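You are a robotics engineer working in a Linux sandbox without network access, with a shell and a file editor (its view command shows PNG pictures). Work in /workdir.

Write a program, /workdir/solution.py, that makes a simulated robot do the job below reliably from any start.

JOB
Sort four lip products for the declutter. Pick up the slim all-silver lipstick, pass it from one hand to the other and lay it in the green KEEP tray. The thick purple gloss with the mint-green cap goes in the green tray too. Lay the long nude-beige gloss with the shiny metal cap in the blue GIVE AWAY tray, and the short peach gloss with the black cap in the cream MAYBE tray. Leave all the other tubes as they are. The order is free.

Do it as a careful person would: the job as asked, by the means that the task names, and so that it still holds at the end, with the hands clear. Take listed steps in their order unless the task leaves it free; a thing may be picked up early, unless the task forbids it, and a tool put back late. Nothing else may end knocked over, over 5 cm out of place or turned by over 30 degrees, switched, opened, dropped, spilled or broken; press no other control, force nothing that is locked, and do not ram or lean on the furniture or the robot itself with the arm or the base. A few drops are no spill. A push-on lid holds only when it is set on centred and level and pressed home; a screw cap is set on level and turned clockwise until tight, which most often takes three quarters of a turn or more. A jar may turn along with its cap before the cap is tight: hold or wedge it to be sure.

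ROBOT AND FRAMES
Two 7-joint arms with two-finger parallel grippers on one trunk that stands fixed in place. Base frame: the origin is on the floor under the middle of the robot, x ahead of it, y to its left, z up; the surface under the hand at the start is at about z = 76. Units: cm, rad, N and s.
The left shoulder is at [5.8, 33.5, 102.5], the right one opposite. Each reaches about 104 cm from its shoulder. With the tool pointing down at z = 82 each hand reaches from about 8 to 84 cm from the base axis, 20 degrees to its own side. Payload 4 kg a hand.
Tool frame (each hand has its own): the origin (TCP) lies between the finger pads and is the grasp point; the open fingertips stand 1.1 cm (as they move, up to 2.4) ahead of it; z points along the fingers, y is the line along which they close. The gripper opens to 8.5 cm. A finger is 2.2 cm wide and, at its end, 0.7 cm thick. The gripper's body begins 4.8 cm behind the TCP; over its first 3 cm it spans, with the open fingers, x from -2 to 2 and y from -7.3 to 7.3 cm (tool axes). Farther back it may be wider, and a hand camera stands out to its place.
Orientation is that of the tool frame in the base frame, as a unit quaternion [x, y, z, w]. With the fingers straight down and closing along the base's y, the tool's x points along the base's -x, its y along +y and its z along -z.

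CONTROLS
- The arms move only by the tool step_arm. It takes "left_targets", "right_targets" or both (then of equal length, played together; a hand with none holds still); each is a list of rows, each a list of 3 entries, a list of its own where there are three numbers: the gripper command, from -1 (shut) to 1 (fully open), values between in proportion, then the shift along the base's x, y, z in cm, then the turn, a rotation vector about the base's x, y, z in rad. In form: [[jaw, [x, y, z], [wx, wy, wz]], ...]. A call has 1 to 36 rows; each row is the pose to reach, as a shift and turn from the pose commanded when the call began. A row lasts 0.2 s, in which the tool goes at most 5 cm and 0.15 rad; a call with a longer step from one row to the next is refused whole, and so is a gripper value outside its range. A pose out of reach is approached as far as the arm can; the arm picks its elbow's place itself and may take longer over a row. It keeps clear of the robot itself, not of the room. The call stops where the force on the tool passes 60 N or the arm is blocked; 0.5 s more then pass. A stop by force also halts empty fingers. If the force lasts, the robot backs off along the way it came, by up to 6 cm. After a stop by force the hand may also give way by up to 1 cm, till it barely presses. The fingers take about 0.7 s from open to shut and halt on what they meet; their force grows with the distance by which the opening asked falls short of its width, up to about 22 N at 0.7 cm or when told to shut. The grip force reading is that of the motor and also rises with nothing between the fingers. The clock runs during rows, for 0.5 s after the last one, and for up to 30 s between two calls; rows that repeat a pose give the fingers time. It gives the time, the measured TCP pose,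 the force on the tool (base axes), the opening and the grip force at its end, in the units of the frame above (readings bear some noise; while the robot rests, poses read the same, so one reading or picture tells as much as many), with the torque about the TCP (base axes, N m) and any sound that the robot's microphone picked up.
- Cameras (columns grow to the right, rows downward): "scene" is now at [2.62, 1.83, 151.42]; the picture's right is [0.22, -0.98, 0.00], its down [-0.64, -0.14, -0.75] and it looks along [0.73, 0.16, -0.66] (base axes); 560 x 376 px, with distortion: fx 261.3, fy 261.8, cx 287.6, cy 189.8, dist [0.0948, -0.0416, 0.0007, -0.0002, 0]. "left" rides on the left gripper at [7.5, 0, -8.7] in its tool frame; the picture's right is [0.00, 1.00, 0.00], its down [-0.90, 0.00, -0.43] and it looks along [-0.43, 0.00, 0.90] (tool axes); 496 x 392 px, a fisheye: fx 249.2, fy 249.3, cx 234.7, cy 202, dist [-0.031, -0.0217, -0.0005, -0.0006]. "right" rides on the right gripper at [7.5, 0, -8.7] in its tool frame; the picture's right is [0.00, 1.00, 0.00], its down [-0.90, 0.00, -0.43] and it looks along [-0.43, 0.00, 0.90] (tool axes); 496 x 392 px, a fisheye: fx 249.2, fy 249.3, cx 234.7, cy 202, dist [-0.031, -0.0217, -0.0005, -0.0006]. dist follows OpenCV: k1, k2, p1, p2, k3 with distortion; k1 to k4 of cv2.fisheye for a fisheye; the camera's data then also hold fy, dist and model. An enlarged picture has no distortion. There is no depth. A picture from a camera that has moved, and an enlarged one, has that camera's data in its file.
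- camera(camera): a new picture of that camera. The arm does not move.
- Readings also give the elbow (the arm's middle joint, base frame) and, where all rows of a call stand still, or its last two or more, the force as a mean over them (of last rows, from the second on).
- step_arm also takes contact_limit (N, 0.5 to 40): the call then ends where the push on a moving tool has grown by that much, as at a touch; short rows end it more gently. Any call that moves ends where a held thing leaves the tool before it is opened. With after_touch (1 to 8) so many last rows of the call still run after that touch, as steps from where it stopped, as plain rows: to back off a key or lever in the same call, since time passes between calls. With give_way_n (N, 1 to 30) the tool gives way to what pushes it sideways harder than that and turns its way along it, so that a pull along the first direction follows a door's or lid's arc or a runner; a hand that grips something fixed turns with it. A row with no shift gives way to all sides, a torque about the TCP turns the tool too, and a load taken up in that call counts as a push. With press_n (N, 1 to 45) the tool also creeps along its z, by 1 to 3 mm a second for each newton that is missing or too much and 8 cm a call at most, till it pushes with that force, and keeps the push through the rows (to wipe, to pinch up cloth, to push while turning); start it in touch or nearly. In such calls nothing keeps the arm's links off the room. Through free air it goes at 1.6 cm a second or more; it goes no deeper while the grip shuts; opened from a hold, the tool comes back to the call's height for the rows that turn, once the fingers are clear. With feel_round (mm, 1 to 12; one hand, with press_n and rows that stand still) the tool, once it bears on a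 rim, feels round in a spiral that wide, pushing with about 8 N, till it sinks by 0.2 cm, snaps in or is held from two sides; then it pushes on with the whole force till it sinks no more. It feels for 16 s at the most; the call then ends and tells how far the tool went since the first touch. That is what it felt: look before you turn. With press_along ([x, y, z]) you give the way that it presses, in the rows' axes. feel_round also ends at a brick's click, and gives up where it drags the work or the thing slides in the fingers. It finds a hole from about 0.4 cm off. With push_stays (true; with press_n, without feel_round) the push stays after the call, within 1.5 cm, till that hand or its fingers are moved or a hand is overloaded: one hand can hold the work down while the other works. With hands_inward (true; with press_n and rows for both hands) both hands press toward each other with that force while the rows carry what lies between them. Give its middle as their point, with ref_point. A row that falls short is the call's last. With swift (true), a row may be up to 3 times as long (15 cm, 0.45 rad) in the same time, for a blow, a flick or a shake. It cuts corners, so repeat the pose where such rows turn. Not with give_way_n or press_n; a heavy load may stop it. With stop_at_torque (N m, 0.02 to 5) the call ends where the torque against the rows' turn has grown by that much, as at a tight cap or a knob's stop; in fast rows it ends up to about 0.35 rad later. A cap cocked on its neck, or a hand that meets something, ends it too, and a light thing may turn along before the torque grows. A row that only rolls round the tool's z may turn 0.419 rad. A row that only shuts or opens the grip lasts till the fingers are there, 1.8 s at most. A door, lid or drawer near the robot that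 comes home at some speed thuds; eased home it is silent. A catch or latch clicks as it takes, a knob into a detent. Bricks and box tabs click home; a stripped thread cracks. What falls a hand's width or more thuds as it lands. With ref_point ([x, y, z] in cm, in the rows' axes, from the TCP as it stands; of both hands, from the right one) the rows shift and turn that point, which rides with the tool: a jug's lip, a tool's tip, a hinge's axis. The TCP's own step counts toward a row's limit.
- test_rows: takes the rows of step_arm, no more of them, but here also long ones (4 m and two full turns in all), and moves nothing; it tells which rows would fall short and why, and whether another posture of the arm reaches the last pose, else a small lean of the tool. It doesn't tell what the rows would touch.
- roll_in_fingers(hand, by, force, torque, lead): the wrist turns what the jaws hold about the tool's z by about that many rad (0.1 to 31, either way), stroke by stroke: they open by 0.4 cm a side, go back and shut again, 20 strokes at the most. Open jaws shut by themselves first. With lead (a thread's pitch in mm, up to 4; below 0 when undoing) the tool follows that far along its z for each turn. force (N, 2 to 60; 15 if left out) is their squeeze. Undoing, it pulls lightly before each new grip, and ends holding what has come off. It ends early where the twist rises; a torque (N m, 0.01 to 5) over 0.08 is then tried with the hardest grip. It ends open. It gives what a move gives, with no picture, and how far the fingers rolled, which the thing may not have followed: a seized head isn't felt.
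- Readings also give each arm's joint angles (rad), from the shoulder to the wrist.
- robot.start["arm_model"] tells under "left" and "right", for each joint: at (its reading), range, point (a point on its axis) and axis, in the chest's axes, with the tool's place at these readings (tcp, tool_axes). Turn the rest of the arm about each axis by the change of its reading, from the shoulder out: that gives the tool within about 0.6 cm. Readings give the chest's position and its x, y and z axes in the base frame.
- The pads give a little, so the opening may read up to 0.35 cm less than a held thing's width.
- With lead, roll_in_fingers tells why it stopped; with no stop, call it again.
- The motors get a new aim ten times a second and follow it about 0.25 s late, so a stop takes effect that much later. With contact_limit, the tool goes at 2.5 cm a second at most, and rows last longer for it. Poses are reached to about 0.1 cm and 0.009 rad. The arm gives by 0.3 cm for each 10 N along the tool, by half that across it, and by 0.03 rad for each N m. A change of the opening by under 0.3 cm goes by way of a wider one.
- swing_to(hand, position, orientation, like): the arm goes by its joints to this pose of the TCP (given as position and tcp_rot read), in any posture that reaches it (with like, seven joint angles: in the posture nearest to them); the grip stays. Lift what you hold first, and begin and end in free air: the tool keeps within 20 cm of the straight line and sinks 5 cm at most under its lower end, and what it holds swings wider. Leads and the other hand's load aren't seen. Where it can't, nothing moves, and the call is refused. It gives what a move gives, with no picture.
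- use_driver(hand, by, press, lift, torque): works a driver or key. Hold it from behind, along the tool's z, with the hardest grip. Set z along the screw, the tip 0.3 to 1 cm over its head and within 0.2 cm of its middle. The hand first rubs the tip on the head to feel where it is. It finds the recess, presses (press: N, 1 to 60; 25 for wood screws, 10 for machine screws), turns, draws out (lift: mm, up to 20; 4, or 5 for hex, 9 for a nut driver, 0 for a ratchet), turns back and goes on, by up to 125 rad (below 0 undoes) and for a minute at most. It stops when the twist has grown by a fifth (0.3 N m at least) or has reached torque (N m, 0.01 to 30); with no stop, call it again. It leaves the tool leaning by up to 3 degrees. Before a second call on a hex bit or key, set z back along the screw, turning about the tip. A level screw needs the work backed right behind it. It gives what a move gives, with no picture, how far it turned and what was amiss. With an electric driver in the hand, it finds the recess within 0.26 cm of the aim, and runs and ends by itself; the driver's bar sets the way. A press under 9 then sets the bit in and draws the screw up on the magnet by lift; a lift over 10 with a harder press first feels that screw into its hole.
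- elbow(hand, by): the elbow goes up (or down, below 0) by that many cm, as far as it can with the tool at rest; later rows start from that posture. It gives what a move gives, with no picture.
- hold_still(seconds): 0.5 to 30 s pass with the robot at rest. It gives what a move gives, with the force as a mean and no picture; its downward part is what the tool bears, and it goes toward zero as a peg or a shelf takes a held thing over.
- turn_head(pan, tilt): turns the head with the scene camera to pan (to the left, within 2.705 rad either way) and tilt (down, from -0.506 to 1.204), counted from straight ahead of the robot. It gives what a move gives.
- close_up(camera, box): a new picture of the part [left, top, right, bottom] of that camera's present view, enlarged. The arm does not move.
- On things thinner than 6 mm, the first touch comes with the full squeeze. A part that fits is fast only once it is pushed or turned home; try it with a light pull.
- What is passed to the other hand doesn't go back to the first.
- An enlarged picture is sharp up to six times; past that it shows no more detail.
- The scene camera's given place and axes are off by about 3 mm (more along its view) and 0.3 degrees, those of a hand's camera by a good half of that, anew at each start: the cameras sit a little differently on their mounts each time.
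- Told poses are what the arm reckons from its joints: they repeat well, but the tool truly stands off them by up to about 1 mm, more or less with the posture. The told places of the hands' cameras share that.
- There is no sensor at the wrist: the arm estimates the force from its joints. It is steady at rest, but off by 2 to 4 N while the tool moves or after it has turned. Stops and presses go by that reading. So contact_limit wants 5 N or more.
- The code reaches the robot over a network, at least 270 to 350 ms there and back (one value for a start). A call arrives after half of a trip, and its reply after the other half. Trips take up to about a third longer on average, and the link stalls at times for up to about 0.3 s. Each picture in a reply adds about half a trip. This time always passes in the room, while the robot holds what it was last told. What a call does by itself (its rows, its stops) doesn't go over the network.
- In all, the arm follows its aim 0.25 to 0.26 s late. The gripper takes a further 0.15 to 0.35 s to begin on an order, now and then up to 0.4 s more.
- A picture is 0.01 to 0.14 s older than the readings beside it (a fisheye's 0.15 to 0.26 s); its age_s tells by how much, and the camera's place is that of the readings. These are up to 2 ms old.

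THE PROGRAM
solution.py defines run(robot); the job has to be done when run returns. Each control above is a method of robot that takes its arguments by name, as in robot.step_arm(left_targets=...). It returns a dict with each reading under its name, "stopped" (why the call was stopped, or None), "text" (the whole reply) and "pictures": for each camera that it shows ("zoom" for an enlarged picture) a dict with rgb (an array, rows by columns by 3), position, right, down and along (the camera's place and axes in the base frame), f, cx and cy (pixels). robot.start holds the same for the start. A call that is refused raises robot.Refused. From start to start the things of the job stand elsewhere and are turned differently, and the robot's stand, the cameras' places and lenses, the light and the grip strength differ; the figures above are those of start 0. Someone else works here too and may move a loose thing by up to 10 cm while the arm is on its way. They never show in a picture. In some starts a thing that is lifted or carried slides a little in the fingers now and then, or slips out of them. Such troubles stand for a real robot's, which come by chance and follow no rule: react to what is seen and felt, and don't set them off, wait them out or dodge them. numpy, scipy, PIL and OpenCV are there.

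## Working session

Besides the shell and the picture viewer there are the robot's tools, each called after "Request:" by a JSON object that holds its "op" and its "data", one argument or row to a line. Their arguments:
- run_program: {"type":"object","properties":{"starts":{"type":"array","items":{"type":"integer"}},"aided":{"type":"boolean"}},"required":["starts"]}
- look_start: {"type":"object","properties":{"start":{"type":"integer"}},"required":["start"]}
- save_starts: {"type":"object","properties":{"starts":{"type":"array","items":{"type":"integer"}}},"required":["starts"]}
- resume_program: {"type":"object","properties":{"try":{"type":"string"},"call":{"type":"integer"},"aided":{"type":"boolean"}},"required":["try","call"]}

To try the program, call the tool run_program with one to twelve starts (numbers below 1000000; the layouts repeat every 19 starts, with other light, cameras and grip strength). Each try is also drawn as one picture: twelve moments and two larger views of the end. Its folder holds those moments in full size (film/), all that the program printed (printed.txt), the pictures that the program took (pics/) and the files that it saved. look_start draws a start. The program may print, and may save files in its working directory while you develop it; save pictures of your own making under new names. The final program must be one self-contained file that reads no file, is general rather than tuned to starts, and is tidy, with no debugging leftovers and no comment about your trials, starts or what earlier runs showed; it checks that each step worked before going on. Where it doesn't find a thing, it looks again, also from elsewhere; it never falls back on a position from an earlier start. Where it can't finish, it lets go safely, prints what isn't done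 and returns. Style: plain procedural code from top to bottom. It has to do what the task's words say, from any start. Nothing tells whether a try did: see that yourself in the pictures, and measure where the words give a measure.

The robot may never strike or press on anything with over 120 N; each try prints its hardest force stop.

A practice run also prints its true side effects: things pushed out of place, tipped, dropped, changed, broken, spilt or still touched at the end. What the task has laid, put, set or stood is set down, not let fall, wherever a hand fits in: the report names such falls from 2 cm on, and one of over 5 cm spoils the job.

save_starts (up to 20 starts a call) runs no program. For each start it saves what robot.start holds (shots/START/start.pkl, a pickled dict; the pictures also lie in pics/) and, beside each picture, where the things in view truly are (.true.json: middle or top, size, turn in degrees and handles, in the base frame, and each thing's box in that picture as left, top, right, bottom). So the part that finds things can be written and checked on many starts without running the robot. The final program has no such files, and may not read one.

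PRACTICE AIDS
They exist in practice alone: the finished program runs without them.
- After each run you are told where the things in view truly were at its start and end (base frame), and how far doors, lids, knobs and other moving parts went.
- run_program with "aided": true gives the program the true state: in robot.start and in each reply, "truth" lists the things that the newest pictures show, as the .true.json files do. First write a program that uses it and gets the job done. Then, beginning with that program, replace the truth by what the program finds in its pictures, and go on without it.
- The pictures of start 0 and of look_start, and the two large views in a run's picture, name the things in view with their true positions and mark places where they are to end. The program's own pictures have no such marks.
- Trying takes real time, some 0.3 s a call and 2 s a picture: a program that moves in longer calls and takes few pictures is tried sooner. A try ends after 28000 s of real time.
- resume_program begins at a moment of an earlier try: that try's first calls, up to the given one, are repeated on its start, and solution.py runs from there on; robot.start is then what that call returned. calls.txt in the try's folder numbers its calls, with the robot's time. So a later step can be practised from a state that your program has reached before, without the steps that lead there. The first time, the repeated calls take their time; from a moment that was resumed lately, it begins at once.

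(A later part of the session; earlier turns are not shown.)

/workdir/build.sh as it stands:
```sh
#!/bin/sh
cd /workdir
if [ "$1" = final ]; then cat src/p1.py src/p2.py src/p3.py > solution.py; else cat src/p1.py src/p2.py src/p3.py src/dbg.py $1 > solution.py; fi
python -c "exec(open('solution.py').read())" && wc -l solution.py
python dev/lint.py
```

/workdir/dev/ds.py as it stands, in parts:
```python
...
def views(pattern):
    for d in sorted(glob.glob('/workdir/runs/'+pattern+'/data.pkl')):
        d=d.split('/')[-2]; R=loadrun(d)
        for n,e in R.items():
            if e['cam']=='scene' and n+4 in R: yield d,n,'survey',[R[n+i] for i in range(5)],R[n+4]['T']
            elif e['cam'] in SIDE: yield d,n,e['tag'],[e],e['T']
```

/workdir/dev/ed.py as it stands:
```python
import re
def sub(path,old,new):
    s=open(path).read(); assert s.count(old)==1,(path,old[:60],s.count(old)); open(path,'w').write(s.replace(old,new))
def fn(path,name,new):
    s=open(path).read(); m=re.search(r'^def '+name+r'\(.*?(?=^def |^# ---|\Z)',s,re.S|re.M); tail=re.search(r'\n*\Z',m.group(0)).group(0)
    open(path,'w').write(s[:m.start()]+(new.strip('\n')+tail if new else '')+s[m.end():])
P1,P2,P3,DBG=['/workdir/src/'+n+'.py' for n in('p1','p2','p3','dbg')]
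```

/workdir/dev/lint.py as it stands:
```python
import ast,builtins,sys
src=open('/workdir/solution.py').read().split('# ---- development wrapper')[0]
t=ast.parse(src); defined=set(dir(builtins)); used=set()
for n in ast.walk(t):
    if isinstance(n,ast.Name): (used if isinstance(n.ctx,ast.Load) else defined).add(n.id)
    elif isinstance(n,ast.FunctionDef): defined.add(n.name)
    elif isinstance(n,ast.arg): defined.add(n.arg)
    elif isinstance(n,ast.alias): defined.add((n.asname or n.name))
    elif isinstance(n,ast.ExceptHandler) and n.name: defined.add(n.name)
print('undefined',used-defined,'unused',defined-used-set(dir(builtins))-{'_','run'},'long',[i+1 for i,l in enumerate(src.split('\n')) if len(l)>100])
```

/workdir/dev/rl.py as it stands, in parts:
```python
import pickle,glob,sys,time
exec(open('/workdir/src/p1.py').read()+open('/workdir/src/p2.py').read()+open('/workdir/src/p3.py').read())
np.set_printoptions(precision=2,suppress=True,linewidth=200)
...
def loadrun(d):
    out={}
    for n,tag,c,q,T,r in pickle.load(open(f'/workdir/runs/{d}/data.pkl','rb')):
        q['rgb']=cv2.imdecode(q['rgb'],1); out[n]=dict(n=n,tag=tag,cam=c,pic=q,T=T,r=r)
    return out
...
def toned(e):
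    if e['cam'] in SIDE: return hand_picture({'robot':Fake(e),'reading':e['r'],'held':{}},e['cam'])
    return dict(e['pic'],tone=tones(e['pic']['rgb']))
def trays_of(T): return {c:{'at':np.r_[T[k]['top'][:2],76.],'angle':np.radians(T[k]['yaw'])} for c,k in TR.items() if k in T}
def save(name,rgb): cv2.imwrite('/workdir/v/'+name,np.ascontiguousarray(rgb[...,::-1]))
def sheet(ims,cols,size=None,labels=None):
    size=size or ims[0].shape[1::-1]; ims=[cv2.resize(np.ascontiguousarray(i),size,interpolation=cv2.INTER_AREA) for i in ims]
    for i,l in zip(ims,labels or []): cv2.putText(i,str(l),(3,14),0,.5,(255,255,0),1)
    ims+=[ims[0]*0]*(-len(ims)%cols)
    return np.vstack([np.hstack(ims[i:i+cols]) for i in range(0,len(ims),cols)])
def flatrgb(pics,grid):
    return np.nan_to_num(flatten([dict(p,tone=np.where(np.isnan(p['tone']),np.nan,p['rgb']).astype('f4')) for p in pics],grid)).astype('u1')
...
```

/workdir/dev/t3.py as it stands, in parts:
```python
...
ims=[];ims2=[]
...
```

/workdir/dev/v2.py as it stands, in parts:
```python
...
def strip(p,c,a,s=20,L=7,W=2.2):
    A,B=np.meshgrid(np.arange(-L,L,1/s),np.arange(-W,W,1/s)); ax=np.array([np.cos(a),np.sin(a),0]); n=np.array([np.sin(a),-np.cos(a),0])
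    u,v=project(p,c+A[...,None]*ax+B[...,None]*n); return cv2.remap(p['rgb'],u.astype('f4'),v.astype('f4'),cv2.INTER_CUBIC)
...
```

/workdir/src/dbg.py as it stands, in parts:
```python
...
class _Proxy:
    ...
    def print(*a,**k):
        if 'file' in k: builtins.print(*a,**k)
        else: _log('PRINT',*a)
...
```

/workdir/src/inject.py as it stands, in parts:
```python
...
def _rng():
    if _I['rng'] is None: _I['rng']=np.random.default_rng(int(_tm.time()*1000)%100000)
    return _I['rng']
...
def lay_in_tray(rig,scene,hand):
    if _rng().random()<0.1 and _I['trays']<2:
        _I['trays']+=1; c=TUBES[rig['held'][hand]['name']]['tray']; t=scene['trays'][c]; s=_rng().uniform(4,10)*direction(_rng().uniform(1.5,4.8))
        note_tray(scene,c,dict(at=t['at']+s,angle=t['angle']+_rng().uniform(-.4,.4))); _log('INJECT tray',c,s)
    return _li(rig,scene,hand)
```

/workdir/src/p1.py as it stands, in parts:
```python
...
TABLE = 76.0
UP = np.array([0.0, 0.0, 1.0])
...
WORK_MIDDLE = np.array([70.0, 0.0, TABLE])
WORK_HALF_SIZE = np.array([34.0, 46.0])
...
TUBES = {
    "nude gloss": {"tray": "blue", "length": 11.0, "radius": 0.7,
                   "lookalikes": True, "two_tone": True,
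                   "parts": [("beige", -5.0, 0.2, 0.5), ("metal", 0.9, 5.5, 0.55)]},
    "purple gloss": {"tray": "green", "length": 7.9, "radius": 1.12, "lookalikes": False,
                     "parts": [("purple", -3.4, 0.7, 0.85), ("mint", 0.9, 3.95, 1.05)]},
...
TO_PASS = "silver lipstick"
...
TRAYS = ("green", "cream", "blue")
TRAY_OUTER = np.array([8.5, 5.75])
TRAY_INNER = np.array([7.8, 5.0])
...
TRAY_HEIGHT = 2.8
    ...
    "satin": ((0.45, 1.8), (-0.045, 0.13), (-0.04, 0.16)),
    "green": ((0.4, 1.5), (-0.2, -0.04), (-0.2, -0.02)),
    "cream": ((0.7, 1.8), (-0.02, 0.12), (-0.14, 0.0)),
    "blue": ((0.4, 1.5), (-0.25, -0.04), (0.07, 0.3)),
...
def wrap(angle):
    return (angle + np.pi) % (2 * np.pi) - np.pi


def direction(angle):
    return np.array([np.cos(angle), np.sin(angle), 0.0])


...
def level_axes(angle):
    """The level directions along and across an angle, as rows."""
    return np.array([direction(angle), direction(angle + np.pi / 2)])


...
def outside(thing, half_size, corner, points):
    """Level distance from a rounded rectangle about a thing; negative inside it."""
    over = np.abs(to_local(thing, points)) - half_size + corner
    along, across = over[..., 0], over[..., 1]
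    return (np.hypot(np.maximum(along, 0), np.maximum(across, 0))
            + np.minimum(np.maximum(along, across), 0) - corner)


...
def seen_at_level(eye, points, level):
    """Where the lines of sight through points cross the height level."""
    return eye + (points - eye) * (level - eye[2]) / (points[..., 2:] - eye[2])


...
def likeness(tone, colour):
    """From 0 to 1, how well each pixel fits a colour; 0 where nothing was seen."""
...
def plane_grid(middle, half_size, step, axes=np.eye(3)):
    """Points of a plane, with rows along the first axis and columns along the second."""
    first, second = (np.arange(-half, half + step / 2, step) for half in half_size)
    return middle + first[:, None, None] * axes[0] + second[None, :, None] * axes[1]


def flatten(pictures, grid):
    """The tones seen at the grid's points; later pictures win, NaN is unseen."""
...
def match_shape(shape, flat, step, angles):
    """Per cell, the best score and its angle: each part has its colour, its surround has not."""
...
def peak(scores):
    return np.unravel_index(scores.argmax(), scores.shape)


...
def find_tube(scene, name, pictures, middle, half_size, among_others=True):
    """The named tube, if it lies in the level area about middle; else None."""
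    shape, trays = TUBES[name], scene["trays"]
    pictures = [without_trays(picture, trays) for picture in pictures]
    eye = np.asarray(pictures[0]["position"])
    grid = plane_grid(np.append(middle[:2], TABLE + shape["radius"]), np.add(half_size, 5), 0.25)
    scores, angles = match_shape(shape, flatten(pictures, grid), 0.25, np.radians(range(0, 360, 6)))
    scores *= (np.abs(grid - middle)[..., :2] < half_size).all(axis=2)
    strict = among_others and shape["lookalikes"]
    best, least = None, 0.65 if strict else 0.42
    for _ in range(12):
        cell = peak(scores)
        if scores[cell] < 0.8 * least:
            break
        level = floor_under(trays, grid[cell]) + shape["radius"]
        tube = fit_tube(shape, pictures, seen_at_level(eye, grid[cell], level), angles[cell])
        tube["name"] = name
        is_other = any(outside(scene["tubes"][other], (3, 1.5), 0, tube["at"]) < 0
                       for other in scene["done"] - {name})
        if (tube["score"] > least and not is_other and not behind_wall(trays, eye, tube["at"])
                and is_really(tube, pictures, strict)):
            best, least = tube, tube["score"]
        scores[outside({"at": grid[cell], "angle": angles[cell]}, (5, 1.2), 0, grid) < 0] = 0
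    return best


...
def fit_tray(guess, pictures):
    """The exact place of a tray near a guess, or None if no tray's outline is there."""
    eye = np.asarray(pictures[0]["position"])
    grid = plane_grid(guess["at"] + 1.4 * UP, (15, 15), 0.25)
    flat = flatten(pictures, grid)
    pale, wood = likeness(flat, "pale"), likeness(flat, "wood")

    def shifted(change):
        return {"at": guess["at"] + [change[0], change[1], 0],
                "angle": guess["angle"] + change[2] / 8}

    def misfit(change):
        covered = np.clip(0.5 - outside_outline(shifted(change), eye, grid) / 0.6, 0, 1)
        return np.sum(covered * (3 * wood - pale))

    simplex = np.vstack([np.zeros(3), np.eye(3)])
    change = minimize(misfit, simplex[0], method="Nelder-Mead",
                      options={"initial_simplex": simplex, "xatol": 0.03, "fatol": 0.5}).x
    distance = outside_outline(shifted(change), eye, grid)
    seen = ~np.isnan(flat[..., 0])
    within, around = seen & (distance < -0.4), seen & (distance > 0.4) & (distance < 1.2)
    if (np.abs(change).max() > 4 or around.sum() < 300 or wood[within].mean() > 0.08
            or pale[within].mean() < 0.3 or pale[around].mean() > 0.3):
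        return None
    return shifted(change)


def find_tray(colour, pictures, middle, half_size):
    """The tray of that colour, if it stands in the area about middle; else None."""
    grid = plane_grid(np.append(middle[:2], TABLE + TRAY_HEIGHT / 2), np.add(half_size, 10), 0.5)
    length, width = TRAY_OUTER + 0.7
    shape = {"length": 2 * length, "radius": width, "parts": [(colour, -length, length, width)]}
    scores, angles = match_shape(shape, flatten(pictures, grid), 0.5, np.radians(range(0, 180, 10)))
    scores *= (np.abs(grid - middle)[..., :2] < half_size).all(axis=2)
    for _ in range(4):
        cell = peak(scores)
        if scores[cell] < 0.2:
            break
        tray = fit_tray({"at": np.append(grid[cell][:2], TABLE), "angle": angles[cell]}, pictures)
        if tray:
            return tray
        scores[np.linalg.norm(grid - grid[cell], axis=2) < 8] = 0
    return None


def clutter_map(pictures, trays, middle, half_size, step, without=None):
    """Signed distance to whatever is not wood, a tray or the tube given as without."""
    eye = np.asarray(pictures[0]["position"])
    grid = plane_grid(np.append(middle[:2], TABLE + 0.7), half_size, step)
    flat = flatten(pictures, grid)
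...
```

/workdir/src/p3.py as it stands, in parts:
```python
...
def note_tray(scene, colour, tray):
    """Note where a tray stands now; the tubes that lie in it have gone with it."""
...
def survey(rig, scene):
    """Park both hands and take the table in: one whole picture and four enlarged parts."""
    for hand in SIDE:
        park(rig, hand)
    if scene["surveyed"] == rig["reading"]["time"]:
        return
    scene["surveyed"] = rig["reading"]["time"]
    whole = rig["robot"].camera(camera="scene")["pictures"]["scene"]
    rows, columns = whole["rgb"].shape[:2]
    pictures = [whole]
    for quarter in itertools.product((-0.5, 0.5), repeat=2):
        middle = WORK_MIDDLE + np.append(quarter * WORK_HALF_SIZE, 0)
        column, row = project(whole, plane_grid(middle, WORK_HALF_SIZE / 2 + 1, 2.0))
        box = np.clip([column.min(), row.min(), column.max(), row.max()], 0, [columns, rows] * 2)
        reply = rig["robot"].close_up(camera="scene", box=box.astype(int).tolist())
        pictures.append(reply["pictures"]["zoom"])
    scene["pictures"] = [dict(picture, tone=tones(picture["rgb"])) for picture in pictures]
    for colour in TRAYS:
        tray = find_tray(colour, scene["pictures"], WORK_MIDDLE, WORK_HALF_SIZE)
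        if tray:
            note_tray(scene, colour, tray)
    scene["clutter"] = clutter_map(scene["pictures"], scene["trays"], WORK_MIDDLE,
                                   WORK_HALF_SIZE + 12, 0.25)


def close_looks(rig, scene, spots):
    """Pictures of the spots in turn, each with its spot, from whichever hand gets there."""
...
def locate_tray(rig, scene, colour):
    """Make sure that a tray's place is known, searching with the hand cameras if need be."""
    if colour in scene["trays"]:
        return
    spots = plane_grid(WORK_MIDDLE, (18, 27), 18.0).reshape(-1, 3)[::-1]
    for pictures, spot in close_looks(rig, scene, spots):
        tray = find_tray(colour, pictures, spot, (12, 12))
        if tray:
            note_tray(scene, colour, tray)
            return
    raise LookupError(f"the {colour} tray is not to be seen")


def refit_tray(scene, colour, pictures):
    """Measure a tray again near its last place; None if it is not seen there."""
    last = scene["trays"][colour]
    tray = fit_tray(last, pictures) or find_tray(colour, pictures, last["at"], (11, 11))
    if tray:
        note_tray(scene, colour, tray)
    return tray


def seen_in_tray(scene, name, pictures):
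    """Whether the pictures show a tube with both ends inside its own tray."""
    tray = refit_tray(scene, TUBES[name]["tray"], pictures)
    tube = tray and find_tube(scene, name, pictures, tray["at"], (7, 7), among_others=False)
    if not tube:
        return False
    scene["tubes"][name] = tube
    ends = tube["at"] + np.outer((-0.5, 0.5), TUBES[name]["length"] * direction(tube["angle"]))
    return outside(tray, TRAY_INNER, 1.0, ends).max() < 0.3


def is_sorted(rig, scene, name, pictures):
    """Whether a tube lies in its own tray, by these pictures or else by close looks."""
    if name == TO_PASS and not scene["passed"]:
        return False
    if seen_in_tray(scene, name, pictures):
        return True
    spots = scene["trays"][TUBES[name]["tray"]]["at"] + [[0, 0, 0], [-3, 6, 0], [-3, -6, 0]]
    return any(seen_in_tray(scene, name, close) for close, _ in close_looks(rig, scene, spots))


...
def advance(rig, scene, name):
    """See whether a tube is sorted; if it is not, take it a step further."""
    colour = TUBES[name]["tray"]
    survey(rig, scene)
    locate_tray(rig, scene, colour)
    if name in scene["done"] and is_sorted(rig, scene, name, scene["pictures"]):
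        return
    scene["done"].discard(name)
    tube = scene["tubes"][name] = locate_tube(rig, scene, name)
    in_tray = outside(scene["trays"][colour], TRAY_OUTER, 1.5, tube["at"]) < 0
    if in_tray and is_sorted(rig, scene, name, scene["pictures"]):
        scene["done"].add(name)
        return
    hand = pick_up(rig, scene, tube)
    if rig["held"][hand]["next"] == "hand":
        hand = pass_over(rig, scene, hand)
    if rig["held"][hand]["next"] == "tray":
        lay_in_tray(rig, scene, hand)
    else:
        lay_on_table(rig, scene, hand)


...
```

```bash
cd /workdir/dev && grep "tray 5" ../runs/018_start3813/log.txt | cut -c1-80 | head -8; cat > t28.py <<'EOF'
import rl,re
from rl import *
src=re.search(r'^def fit_tray.*?(?=^def clutter_map)',open('/workdir/src/p1.py').read(),re.S|re.M).group(0)
exec(src.replace('    if (np.abs(change)','    print("   ",change,around.sum(),np.array([wood[within].mean(),pale[within].mean(),pale[around].mean()]),np.median(flat[within],0))\n    if (np.abs(change)').replace('        if scores[cell] < 0.2','        print(colour,grid[cell],round(scores[cell],2),end="")\n        if scores[cell] < 0.2'),rl.__dict__)
R=loadrun('018_start3813'); ims=[]
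for n in (8,185):
    pics=[toned(R[n-4+i]) for i in range(5)]
    for c in TRAYS: rl.find_tray(c,pics,WORK_MIDDLE,WORK_HALF_SIZE)
    ims.append(flatrgb(pics,plane_grid(np.r_[90,0,77.4],(18,40),.12))[::-1,::-1])
save('a.png',sheet(ims,2))
EOF
python t28.py
```

```text
[8 t17] tray 5 green [93.57 19.01] 73 err [ 1.17 -0.49 -0.36]
[8 t17] tray 5 cream [93.78 -4.06] 21 err [ 1.08 -0.56  0.01]
[8 t17] tray 5 blue [ 83.94 -25.45] 87 err [ 0.94 -0.75  0.27]
[72 t159] tray 5 green [93.81 -4.05] 21 err [  1.41 -23.55 -52.  ]
[144 t353] tray 5 green [93.82 -4.06] 21 err [  1.42 -23.56 -51.95]
[164 t396] tray 5 green [93.81 -4.06] 21 err [  1.41 -23.56 -51.97]
[185 t450] tray 5 green [93.8  -4.06] 21 err [  1.4  -23.56 -51.92]
[219 t538] tray 5 green [93.8  -4.06] 21 err [  1.4  -23.56 -51.98]
green [94.  19.  77.4] 0.7    [-0.43  0.01  0.37] 823 [0.   1.   0.01] [ 1.   -0.15 -0.06]
cream [93.5 -4.5 77.4] 0.75    [0.28 0.44 0.14] 819 [0.   1.   0.07] [ 1.14  0.01 -0.03]
blue [ 84.5 -26.   77.4] 0.73    [-0.56  0.55 -0.38] 821 [0.   1.   0.01] [ 0.96 -0.14  0.17]
green [93.5 22.5 77.4] 0.64    [ 0.06 -3.48 12.96] 826 [0.   0.93 0.01] [ 0.95 -0.15 -0.06]
green [95.  -4.5 77.4] 0.37    [-1.2   0.44  0.15] 817 [0.   1.   0.07] [ 1.13  0.   -0.03]
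cream [93.5 -4.5 77.4] 0.75    [0.29 0.44 0.14] 816 [0.   1.   0.07] [ 1.13  0.   -0.03]
blue [ 84.  -26.   77.4] 0.66    [-0.09  0.54 -0.36] 822 [0.   1.   0.01] [ 0.87 -0.14  0.17]
```

View /workdir/v/a.png

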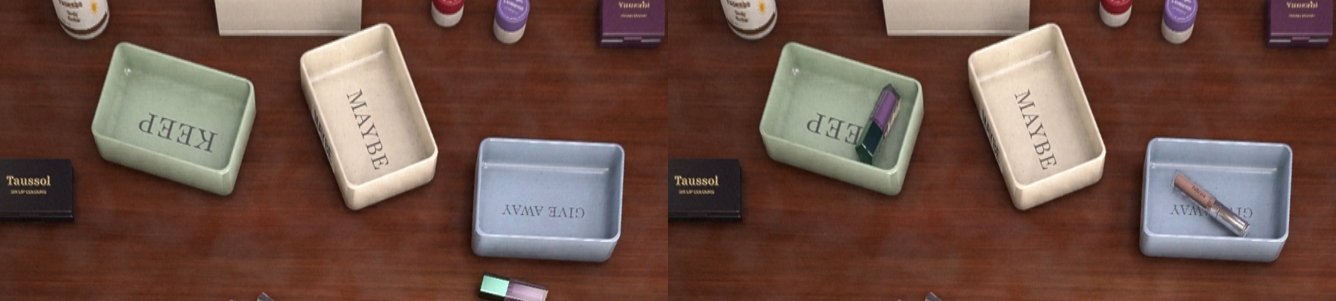

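```bash
cd /workdir/dev && cat > t29.py <<'EOF'
from ds import *
from multiprocessing import Pool
def job(d):
    out=[]
    for d,n,tag,es,T in views(d):
        if n>150: continue
        pics=None
        for c,t in trays_of(T).items():
            if len(es)==1 and np.linalg.norm(t['at']-es[0]['pic']['position'])>27: continue
            pics=pics or [toned(e) for e in es]
            f=flatten(pics,plane_grid(t['at']+1.4*UP,TRAY_INNER,.25,level_axes(t['angle'])))
            if np.isnan(f).mean()<.5: out.append((d,n,len(es),c,np.nanmedian(f,(0,1)),max(TRAYS,key=lambda k:likeness(f,k).sum())))
    return out
if __name__=='__main__':
    cv2.setNumThreads(0)
    with Pool(2) as p: rows=sum(p.map(job,[d for d in sorted(os.path.basename(d) for d in glob.glob('/workdir/runs/01[0-35-8]_*')) if d not in('016_start3801','016_start3802','017_start3813')],1),[])
    for m in (5,1):
        for c in TRAYS:
            r=[x for x in rows if x[2:4]==(m,c)]; print(m,c,len(r),'wrong',sum(x[5]!=c for x in r),*np.percentile([x[4] for x in r],[0,2,50,98,100],axis=0).T)
EOF
time timeout 570 python t29.py
```

```text
5 green 276 wrong 0 [0.8  0.82 1.02 1.12 1.13] [-0.16 -0.15 -0.14 -0.13 -0.13] [-0.07 -0.07 -0.05 -0.03 -0.02]
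5 cream 276 wrong 0 [1.09 1.11 1.22 1.34 1.34] [-0.03 -0.03  0.01  0.03  0.04] [-0.07 -0.07 -0.04 -0.01 -0.  ]
5 blue 276 wrong 0 [0.83 0.85 0.91 1.01 1.06] [-0.14 -0.14 -0.13 -0.11 -0.11] [0.14 0.14 0.16 0.17 0.18]
1 green 196 wrong 0 [0.38 0.48 0.78 1.11 1.17] [-0.13 -0.12 -0.07 -0.04 -0.03] [-0.16 -0.14 -0.1  -0.06 -0.04]
1 cream 191 wrong 0 [0.69 0.73 1.02 1.35 1.37] [-0.01  0.01  0.08  0.11  0.12] [-0.13 -0.12 -0.09 -0.02  0.02]
1 blue 181 wrong 2 [0.56 0.56 0.88 1.19 1.31] [-0.11 -0.11 -0.07 -0.03 -0.01] [0.01 0.08 0.1  0.16 0.16]
real	0m34.611s
user	0m59.399s
sys	0m6.154s
```

```bash
cd /workdir/dev && cat > e23.py <<'EOF'
from ed import *
sub(P1,'''    "green": ((0.4, 1.5), (-0.2, -0.04), (-0.2, -0.02)),
    "cream": ((0.7, 1.8), (-0.02, 0.12), (-0.14, 0.0)),''','''    "green": ((0.4, 1.25), (-0.2, -0.06), (-0.2, -0.02)),
    "cream": ((0.8, 1.8), (-0.035, 0.12), (-0.12, 0.0)),''')
sub(P1,'np.abs(change).max() > 4 or','np.hypot(*change[:2]) > 5 or')
fn(P1,'find_tray','''
def find_tray(colour, pictures, middle, half_size):
    """The tray of that colour, if it stands in the area about middle; else None."""
    grid = plane_grid(np.append(middle[:2], TABLE + TRAY_HEIGHT / 2), np.add(half_size, 10), 0.5)
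    flat = flatten(pictures, grid)
    length, width = TRAY_OUTER + 0.7
    shape = {"length": 2 * length, "radius": width, "parts": [(colour, -length, length, width)]}
    scores, angles = match_shape(shape, flat, 0.5, np.radians(range(0, 180, 10)))
    scores *= (np.abs(grid - middle)[..., :2] < half_size).all(axis=2)
    for _ in range(4):
        cell = peak(scores)
        if scores[cell] < 0.2:
            break
        for angle in (angles[cell], angles[cell] + np.pi / 2):
            tray = fit_tray({"at": np.append(grid[cell][:2], TABLE), "angle": angle}, pictures)
            if tray:
                inside = flat[outside(tray, TRAY_INNER, 1.0, grid) < 0]
                if max(TRAYS, key=lambda other: likeness(inside, other).sum()) == colour:
                    return tray
        scores[np.linalg.norm(grid - grid[cell], axis=2) < 8] = 0
    return None
''')
sub(P3,'''        tray = find_tray(colour, scene["pictures"], WORK_MIDDLE, WORK_HALF_SIZE)
        if tray:
            note_tray(scene, colour, tray)
    scene["clutter"]''','''        measure_tray(scene, colour, scene["pictures"])
    scene["clutter"]''')
fn(P3,'refit_tray','')
fn(P3,'note_tray','''
def measure_tray(scene, colour, pictures):
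    """Note and return where a tray stands now; None if it is not in the pictures."""
    last = scene["trays"].get(colour)
    tray = last and fit_tray(last, pictures)
    tray = tray or find_tray(colour, pictures, WORK_MIDDLE, WORK_HALF_SIZE)
    if tray:
        scene["trays"][colour] = tray
        # The tubes that lie in a tray go along when it is moved.
        for tube in (scene["tubes"][name] for name in scene["done"]):
            if last and TUBES[tube["name"]]["tray"] == colour:
                turn = wrap(2 * (tray["angle"] - last["angle"])) / 2
                tube["at"] = tray["at"] + (tube["at"] - last["at"]) @ level_frame(turn)
                tube["angle"] += turn
    return tray
''')
sub(P3,'''tube["at"] = tray["at"] + (tube["at"] - last["at"]) @ level_frame(turn)
                tube["angle"] += turn''','''offset = Rotation.from_rotvec(turn * UP).apply(tube["at"] - last["at"])
                tube.update(at=tray["at"] + offset, angle=tube["angle"] + turn)''')
sub(P3,'''    for pictures, spot in close_looks(rig, scene, spots):
        tray = find_tray(colour, pictures, spot, (12, 12))
        if tray:
            note_tray(scene, colour, tray)
            return
    raise LookupError''','''    if not any(measure_tray(scene, colour, close) for close, _ in close_looks(rig, scene, spots)):
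        raise LookupError''')
fn(P3,'seen_in_tray','''
def seen_in_tray(scene, name, pictures):
    """Whether a tube has both ends inside its own tray; None if it is not seen there at all."""
    tray = measure_tray(scene, TUBES[name]["tray"], pictures)
    tube = tray and find_tube(scene, name, pictures, tray["at"], (7, 7), among_others=False)
    if not tube:
        return None
    scene["tubes"][name] = tube
    ends = tube["at"] + np.outer((-0.5, 0.5), TUBES[name]["length"] * direction(tube["angle"]))
    return outside(tray, TRAY_INNER, 1.0, ends).max() < 0.3
''')
fn(P3,'is_sorted','''
def is_sorted(rig, scene, name, pictures=None):
    """Whether a tube lies in its own tray, by these pictures or else by close looks."""
    if name == TO_PASS and not scene["passed"]:
        return False
    if pictures and seen_in_tray(scene, name, pictures):
        return True
    spots = scene["trays"][TUBES[name]["tray"]]["at"] + [[0, 0, 0], [-3, 6, 0], [-3, -6, 0]]
    for close, _ in close_looks(rig, scene, spots):
        inside = seen_in_tray(scene, name, close)
        if inside is not None:
            return inside
    return False
''')
sub(P3,'''if in_tray and is_sorted(rig, scene, name, scene["pictures"]):''','''if in_tray and is_sorted(rig, scene, name):''')
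s=open(P3).read().replace('refit_tray','measure_tray').replace('find_tray(colour, pictures, WORK_MIDDLE, WORK_HALF_SIZE)','find_tray(colour, pictures)'); open(P3,'w').write(s)
sub(P3,'''    tray = last and fit_tray(last, pictures)
    tray = tray or find_tray(colour, pictures)
''','''    tray = (last and fit_tray(last, pictures)) or find_tray(colour, pictures)
''')
sub(P1,'''def find_tray(colour, pictures, middle, half_size):
    """The tray of that colour, if it stands in the area about middle; else None."""
    grid = plane_grid(np.append(middle[:2], TABLE + TRAY_HEIGHT / 2), np.add(half_size, 10), 0.5)''','''def find_tray(colour, pictures):
    """The tray of that colour, if the pictures show it; else None."""
    grid = plane_grid(WORK_MIDDLE + TRAY_HEIGHT / 2 * UP, WORK_HALF_SIZE + 10, 0.5)''')
sub(P1,'''np.radians(range(0, 180, 10)))
    scores *= (np.abs(grid - middle)[..., :2] < half_size).all(axis=2)''','''np.radians(range(0, 180, 10)))
    scores *= (np.abs(grid - WORK_MIDDLE)[..., :2] < WORK_HALF_SIZE).all(axis=2)''')
sub('/workdir/src/inject.py',"note_tray(scene,c,dict(at=t['at']+s,angle=t['angle']+_rng().uniform(-.4,.4)))","scene['trays'][c]=dict(t,at=t['at']+s); [scene['tubes'][n].update(at=scene['tubes'][n]['at']+s) for n in scene['done'] if TUBES[n]['tray']==c]")
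EOF
python e23.py; timeout 200 python t29.py | cut -c1-22; cat > t30.py <<'EOF'
from ds import *
from multiprocessing import Pool
import warnings; warnings.simplefilter('ignore')
def job(d):
    out=[]
    for d,n,tag,es,T in views(d):
        if n>160 or (len(es)==1 and n%2 and 'lay_in' not in tag) or (len(es)==5 and n%2): continue
        pics=[toned(e) for e in es]
        for c,t in trays_of(T).items():
            f=find_tray(c,pics); out.append((d,n,len(es),c,np.linalg.norm(t['at']-es[0]['pic']['position']),f and np.linalg.norm(f['at']-t['at'])+5*abs(wrap(2*(f['angle']-t['angle']))/2),f and f['at'][:2],tag[:12]))
    return out
if __name__=='__main__':
    cv2.setNumThreads(0)
    with Pool(2) as p: rows=sum(p.map(job,sorted(os.path.basename(d) for d in glob.glob('/workdir/runs/01[1258]_*')),1),[])
    pickle.dump(rows,open('rows4.pkl','wb'))
    for m in (5,1):
        r=[x for x in rows if x[2]==m]; print(m,len(r),'near',sum(x[4]<22 for x in r),'missed',sum(x[5] is None and (m==5 or x[4]<22) for x in r)); bad=[x for x in r if x[5] and x[5]>2.5]; print('bad',len(bad))
        for x in bad[::max(1,len(bad)//10)]: print(x[0],x[1],x[3],round(x[4]),round(x[5],1),x[6],x[7])
EOF
time timeout 520 python t30.py
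```

```text
5 green 276 wrong 0 [0
5 cream 276 wrong 0 [1
5 blue 276 wrong 0 [0.
1 green 196 wrong 0 [0
1 cream 191 wrong 0 [0
1 blue 181 wrong 2 [0.
5 237 near 0 missed 0
bad 0
1 1041 near 94 missed 5
bad 24
011_start12 69 cream 29 27.4 [106.51  10.73] lay_in_tray<
011_start2 66 cream 34 51.1 [57.45 41.38] lay_in_tray<
011_start8 64 cream 24 37.2 [104.94  10.26] lay_in_tray<
012_start1914 89 cream 30 11.8 [83.6   2.97] lay_in_tray<
012_start1915 10 blue 36 8.8 [ 70.89 -30.84] pick_up<adva
012_start1915 24 cream 35 59.0 [ 99.92 -50.28] lay_in_tray<
012_start3800 56 blue 27 9.0 [ 79.31 -18.68] pick_up<adva
015_start120003 45 cream 30 36.8 [105.02   6.08] lay_in_tray<
015_start3808 41 cream 24 37.0 [104.4   10.86] lay_in_tray<
015_start3808 80 cream 32 37.4 [105.12  10.34] lay_in_tray<
018_start3805 154 cream 26 10.8 [88.72  1.96] lay_in_tray<
018_start3807 28 cream 40 58.5 [ 98.14 -43.43] close_looks<
real	2m42.406s
user	5m10.175s
sys	0m1.263s
```

```bash
cd /workdir/dev && python - <<'EOF'
from ed import *
sub(P1,'''    scores *= (np.abs(grid - WORK_MIDDLE)[..., :2] < WORK_HALF_SIZE).all(axis=2)''','''    eye = np.asarray(pictures[0]["position"])
    looked_at = seen_at_level(eye, eye + pictures[0]["along"], TABLE)
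    scores *= np.linalg.norm(grid - looked_at, axis=2) < 0.7 * (eye[2] - TABLE)''')
sub(P1,'if the pictures show it; else None','if the pictures show it well; else None')
EOF
timeout 520 python t30.py; cd .. && ./build.sh src/inject.py && rm -rf src_018 && cp -r src src_018
```

```text
5 237 near 0 missed 0
bad 0
1 1041 near 94 missed 6
bad 4
012_start1909 110 cream 34 10.6 [81.22  4.89] lay_in_tray<
012_start3800 56 blue 27 9.0 [ 79.31 -18.68] pick_up<adva
012_start3800 102 cream 34 26.7 [76.96 17.28] lay_in_tray<
018_start3807 26 cream 35 39.3 [ 78.98 -26.02] lay_in_tray<
1239 solution.py
undefined set() unused set() long []
```

```bash
cd /workdir && ./build.sh && cat > dev/chk.sh <<'EOF'
#!/bin/sh
# odd things in aided logs
for d in /workdir/runs/$1_*; do echo "== $(basename $d) $(tail -1 $d/log.txt)"; grep -E "PRINT|STOP|MOVED|SOUND|INJECT|REFUS|Error|find1 .* None|tray . [a-z]+ None" $d/log.txt | cut -c1-110 | head -12
python - $d/log.txt <<'PY'
import sys,re
for l in open(sys.argv[1]):
    m=re.search(r'(tray [15]|find[15]).* err \[(.*?)\]',l)
    if m:
        e=[abs(float(x)) for x in m.group(2).split()]
        if max(e[:2])>(2.2 if m.group(1)[-1]=='5' else .9): print('BIG',l.strip()[:120])
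PY
done
EOF
chmod +x dev/chk.sh
```

```text
1206 solution.py
undefined set() unused set() long []
```

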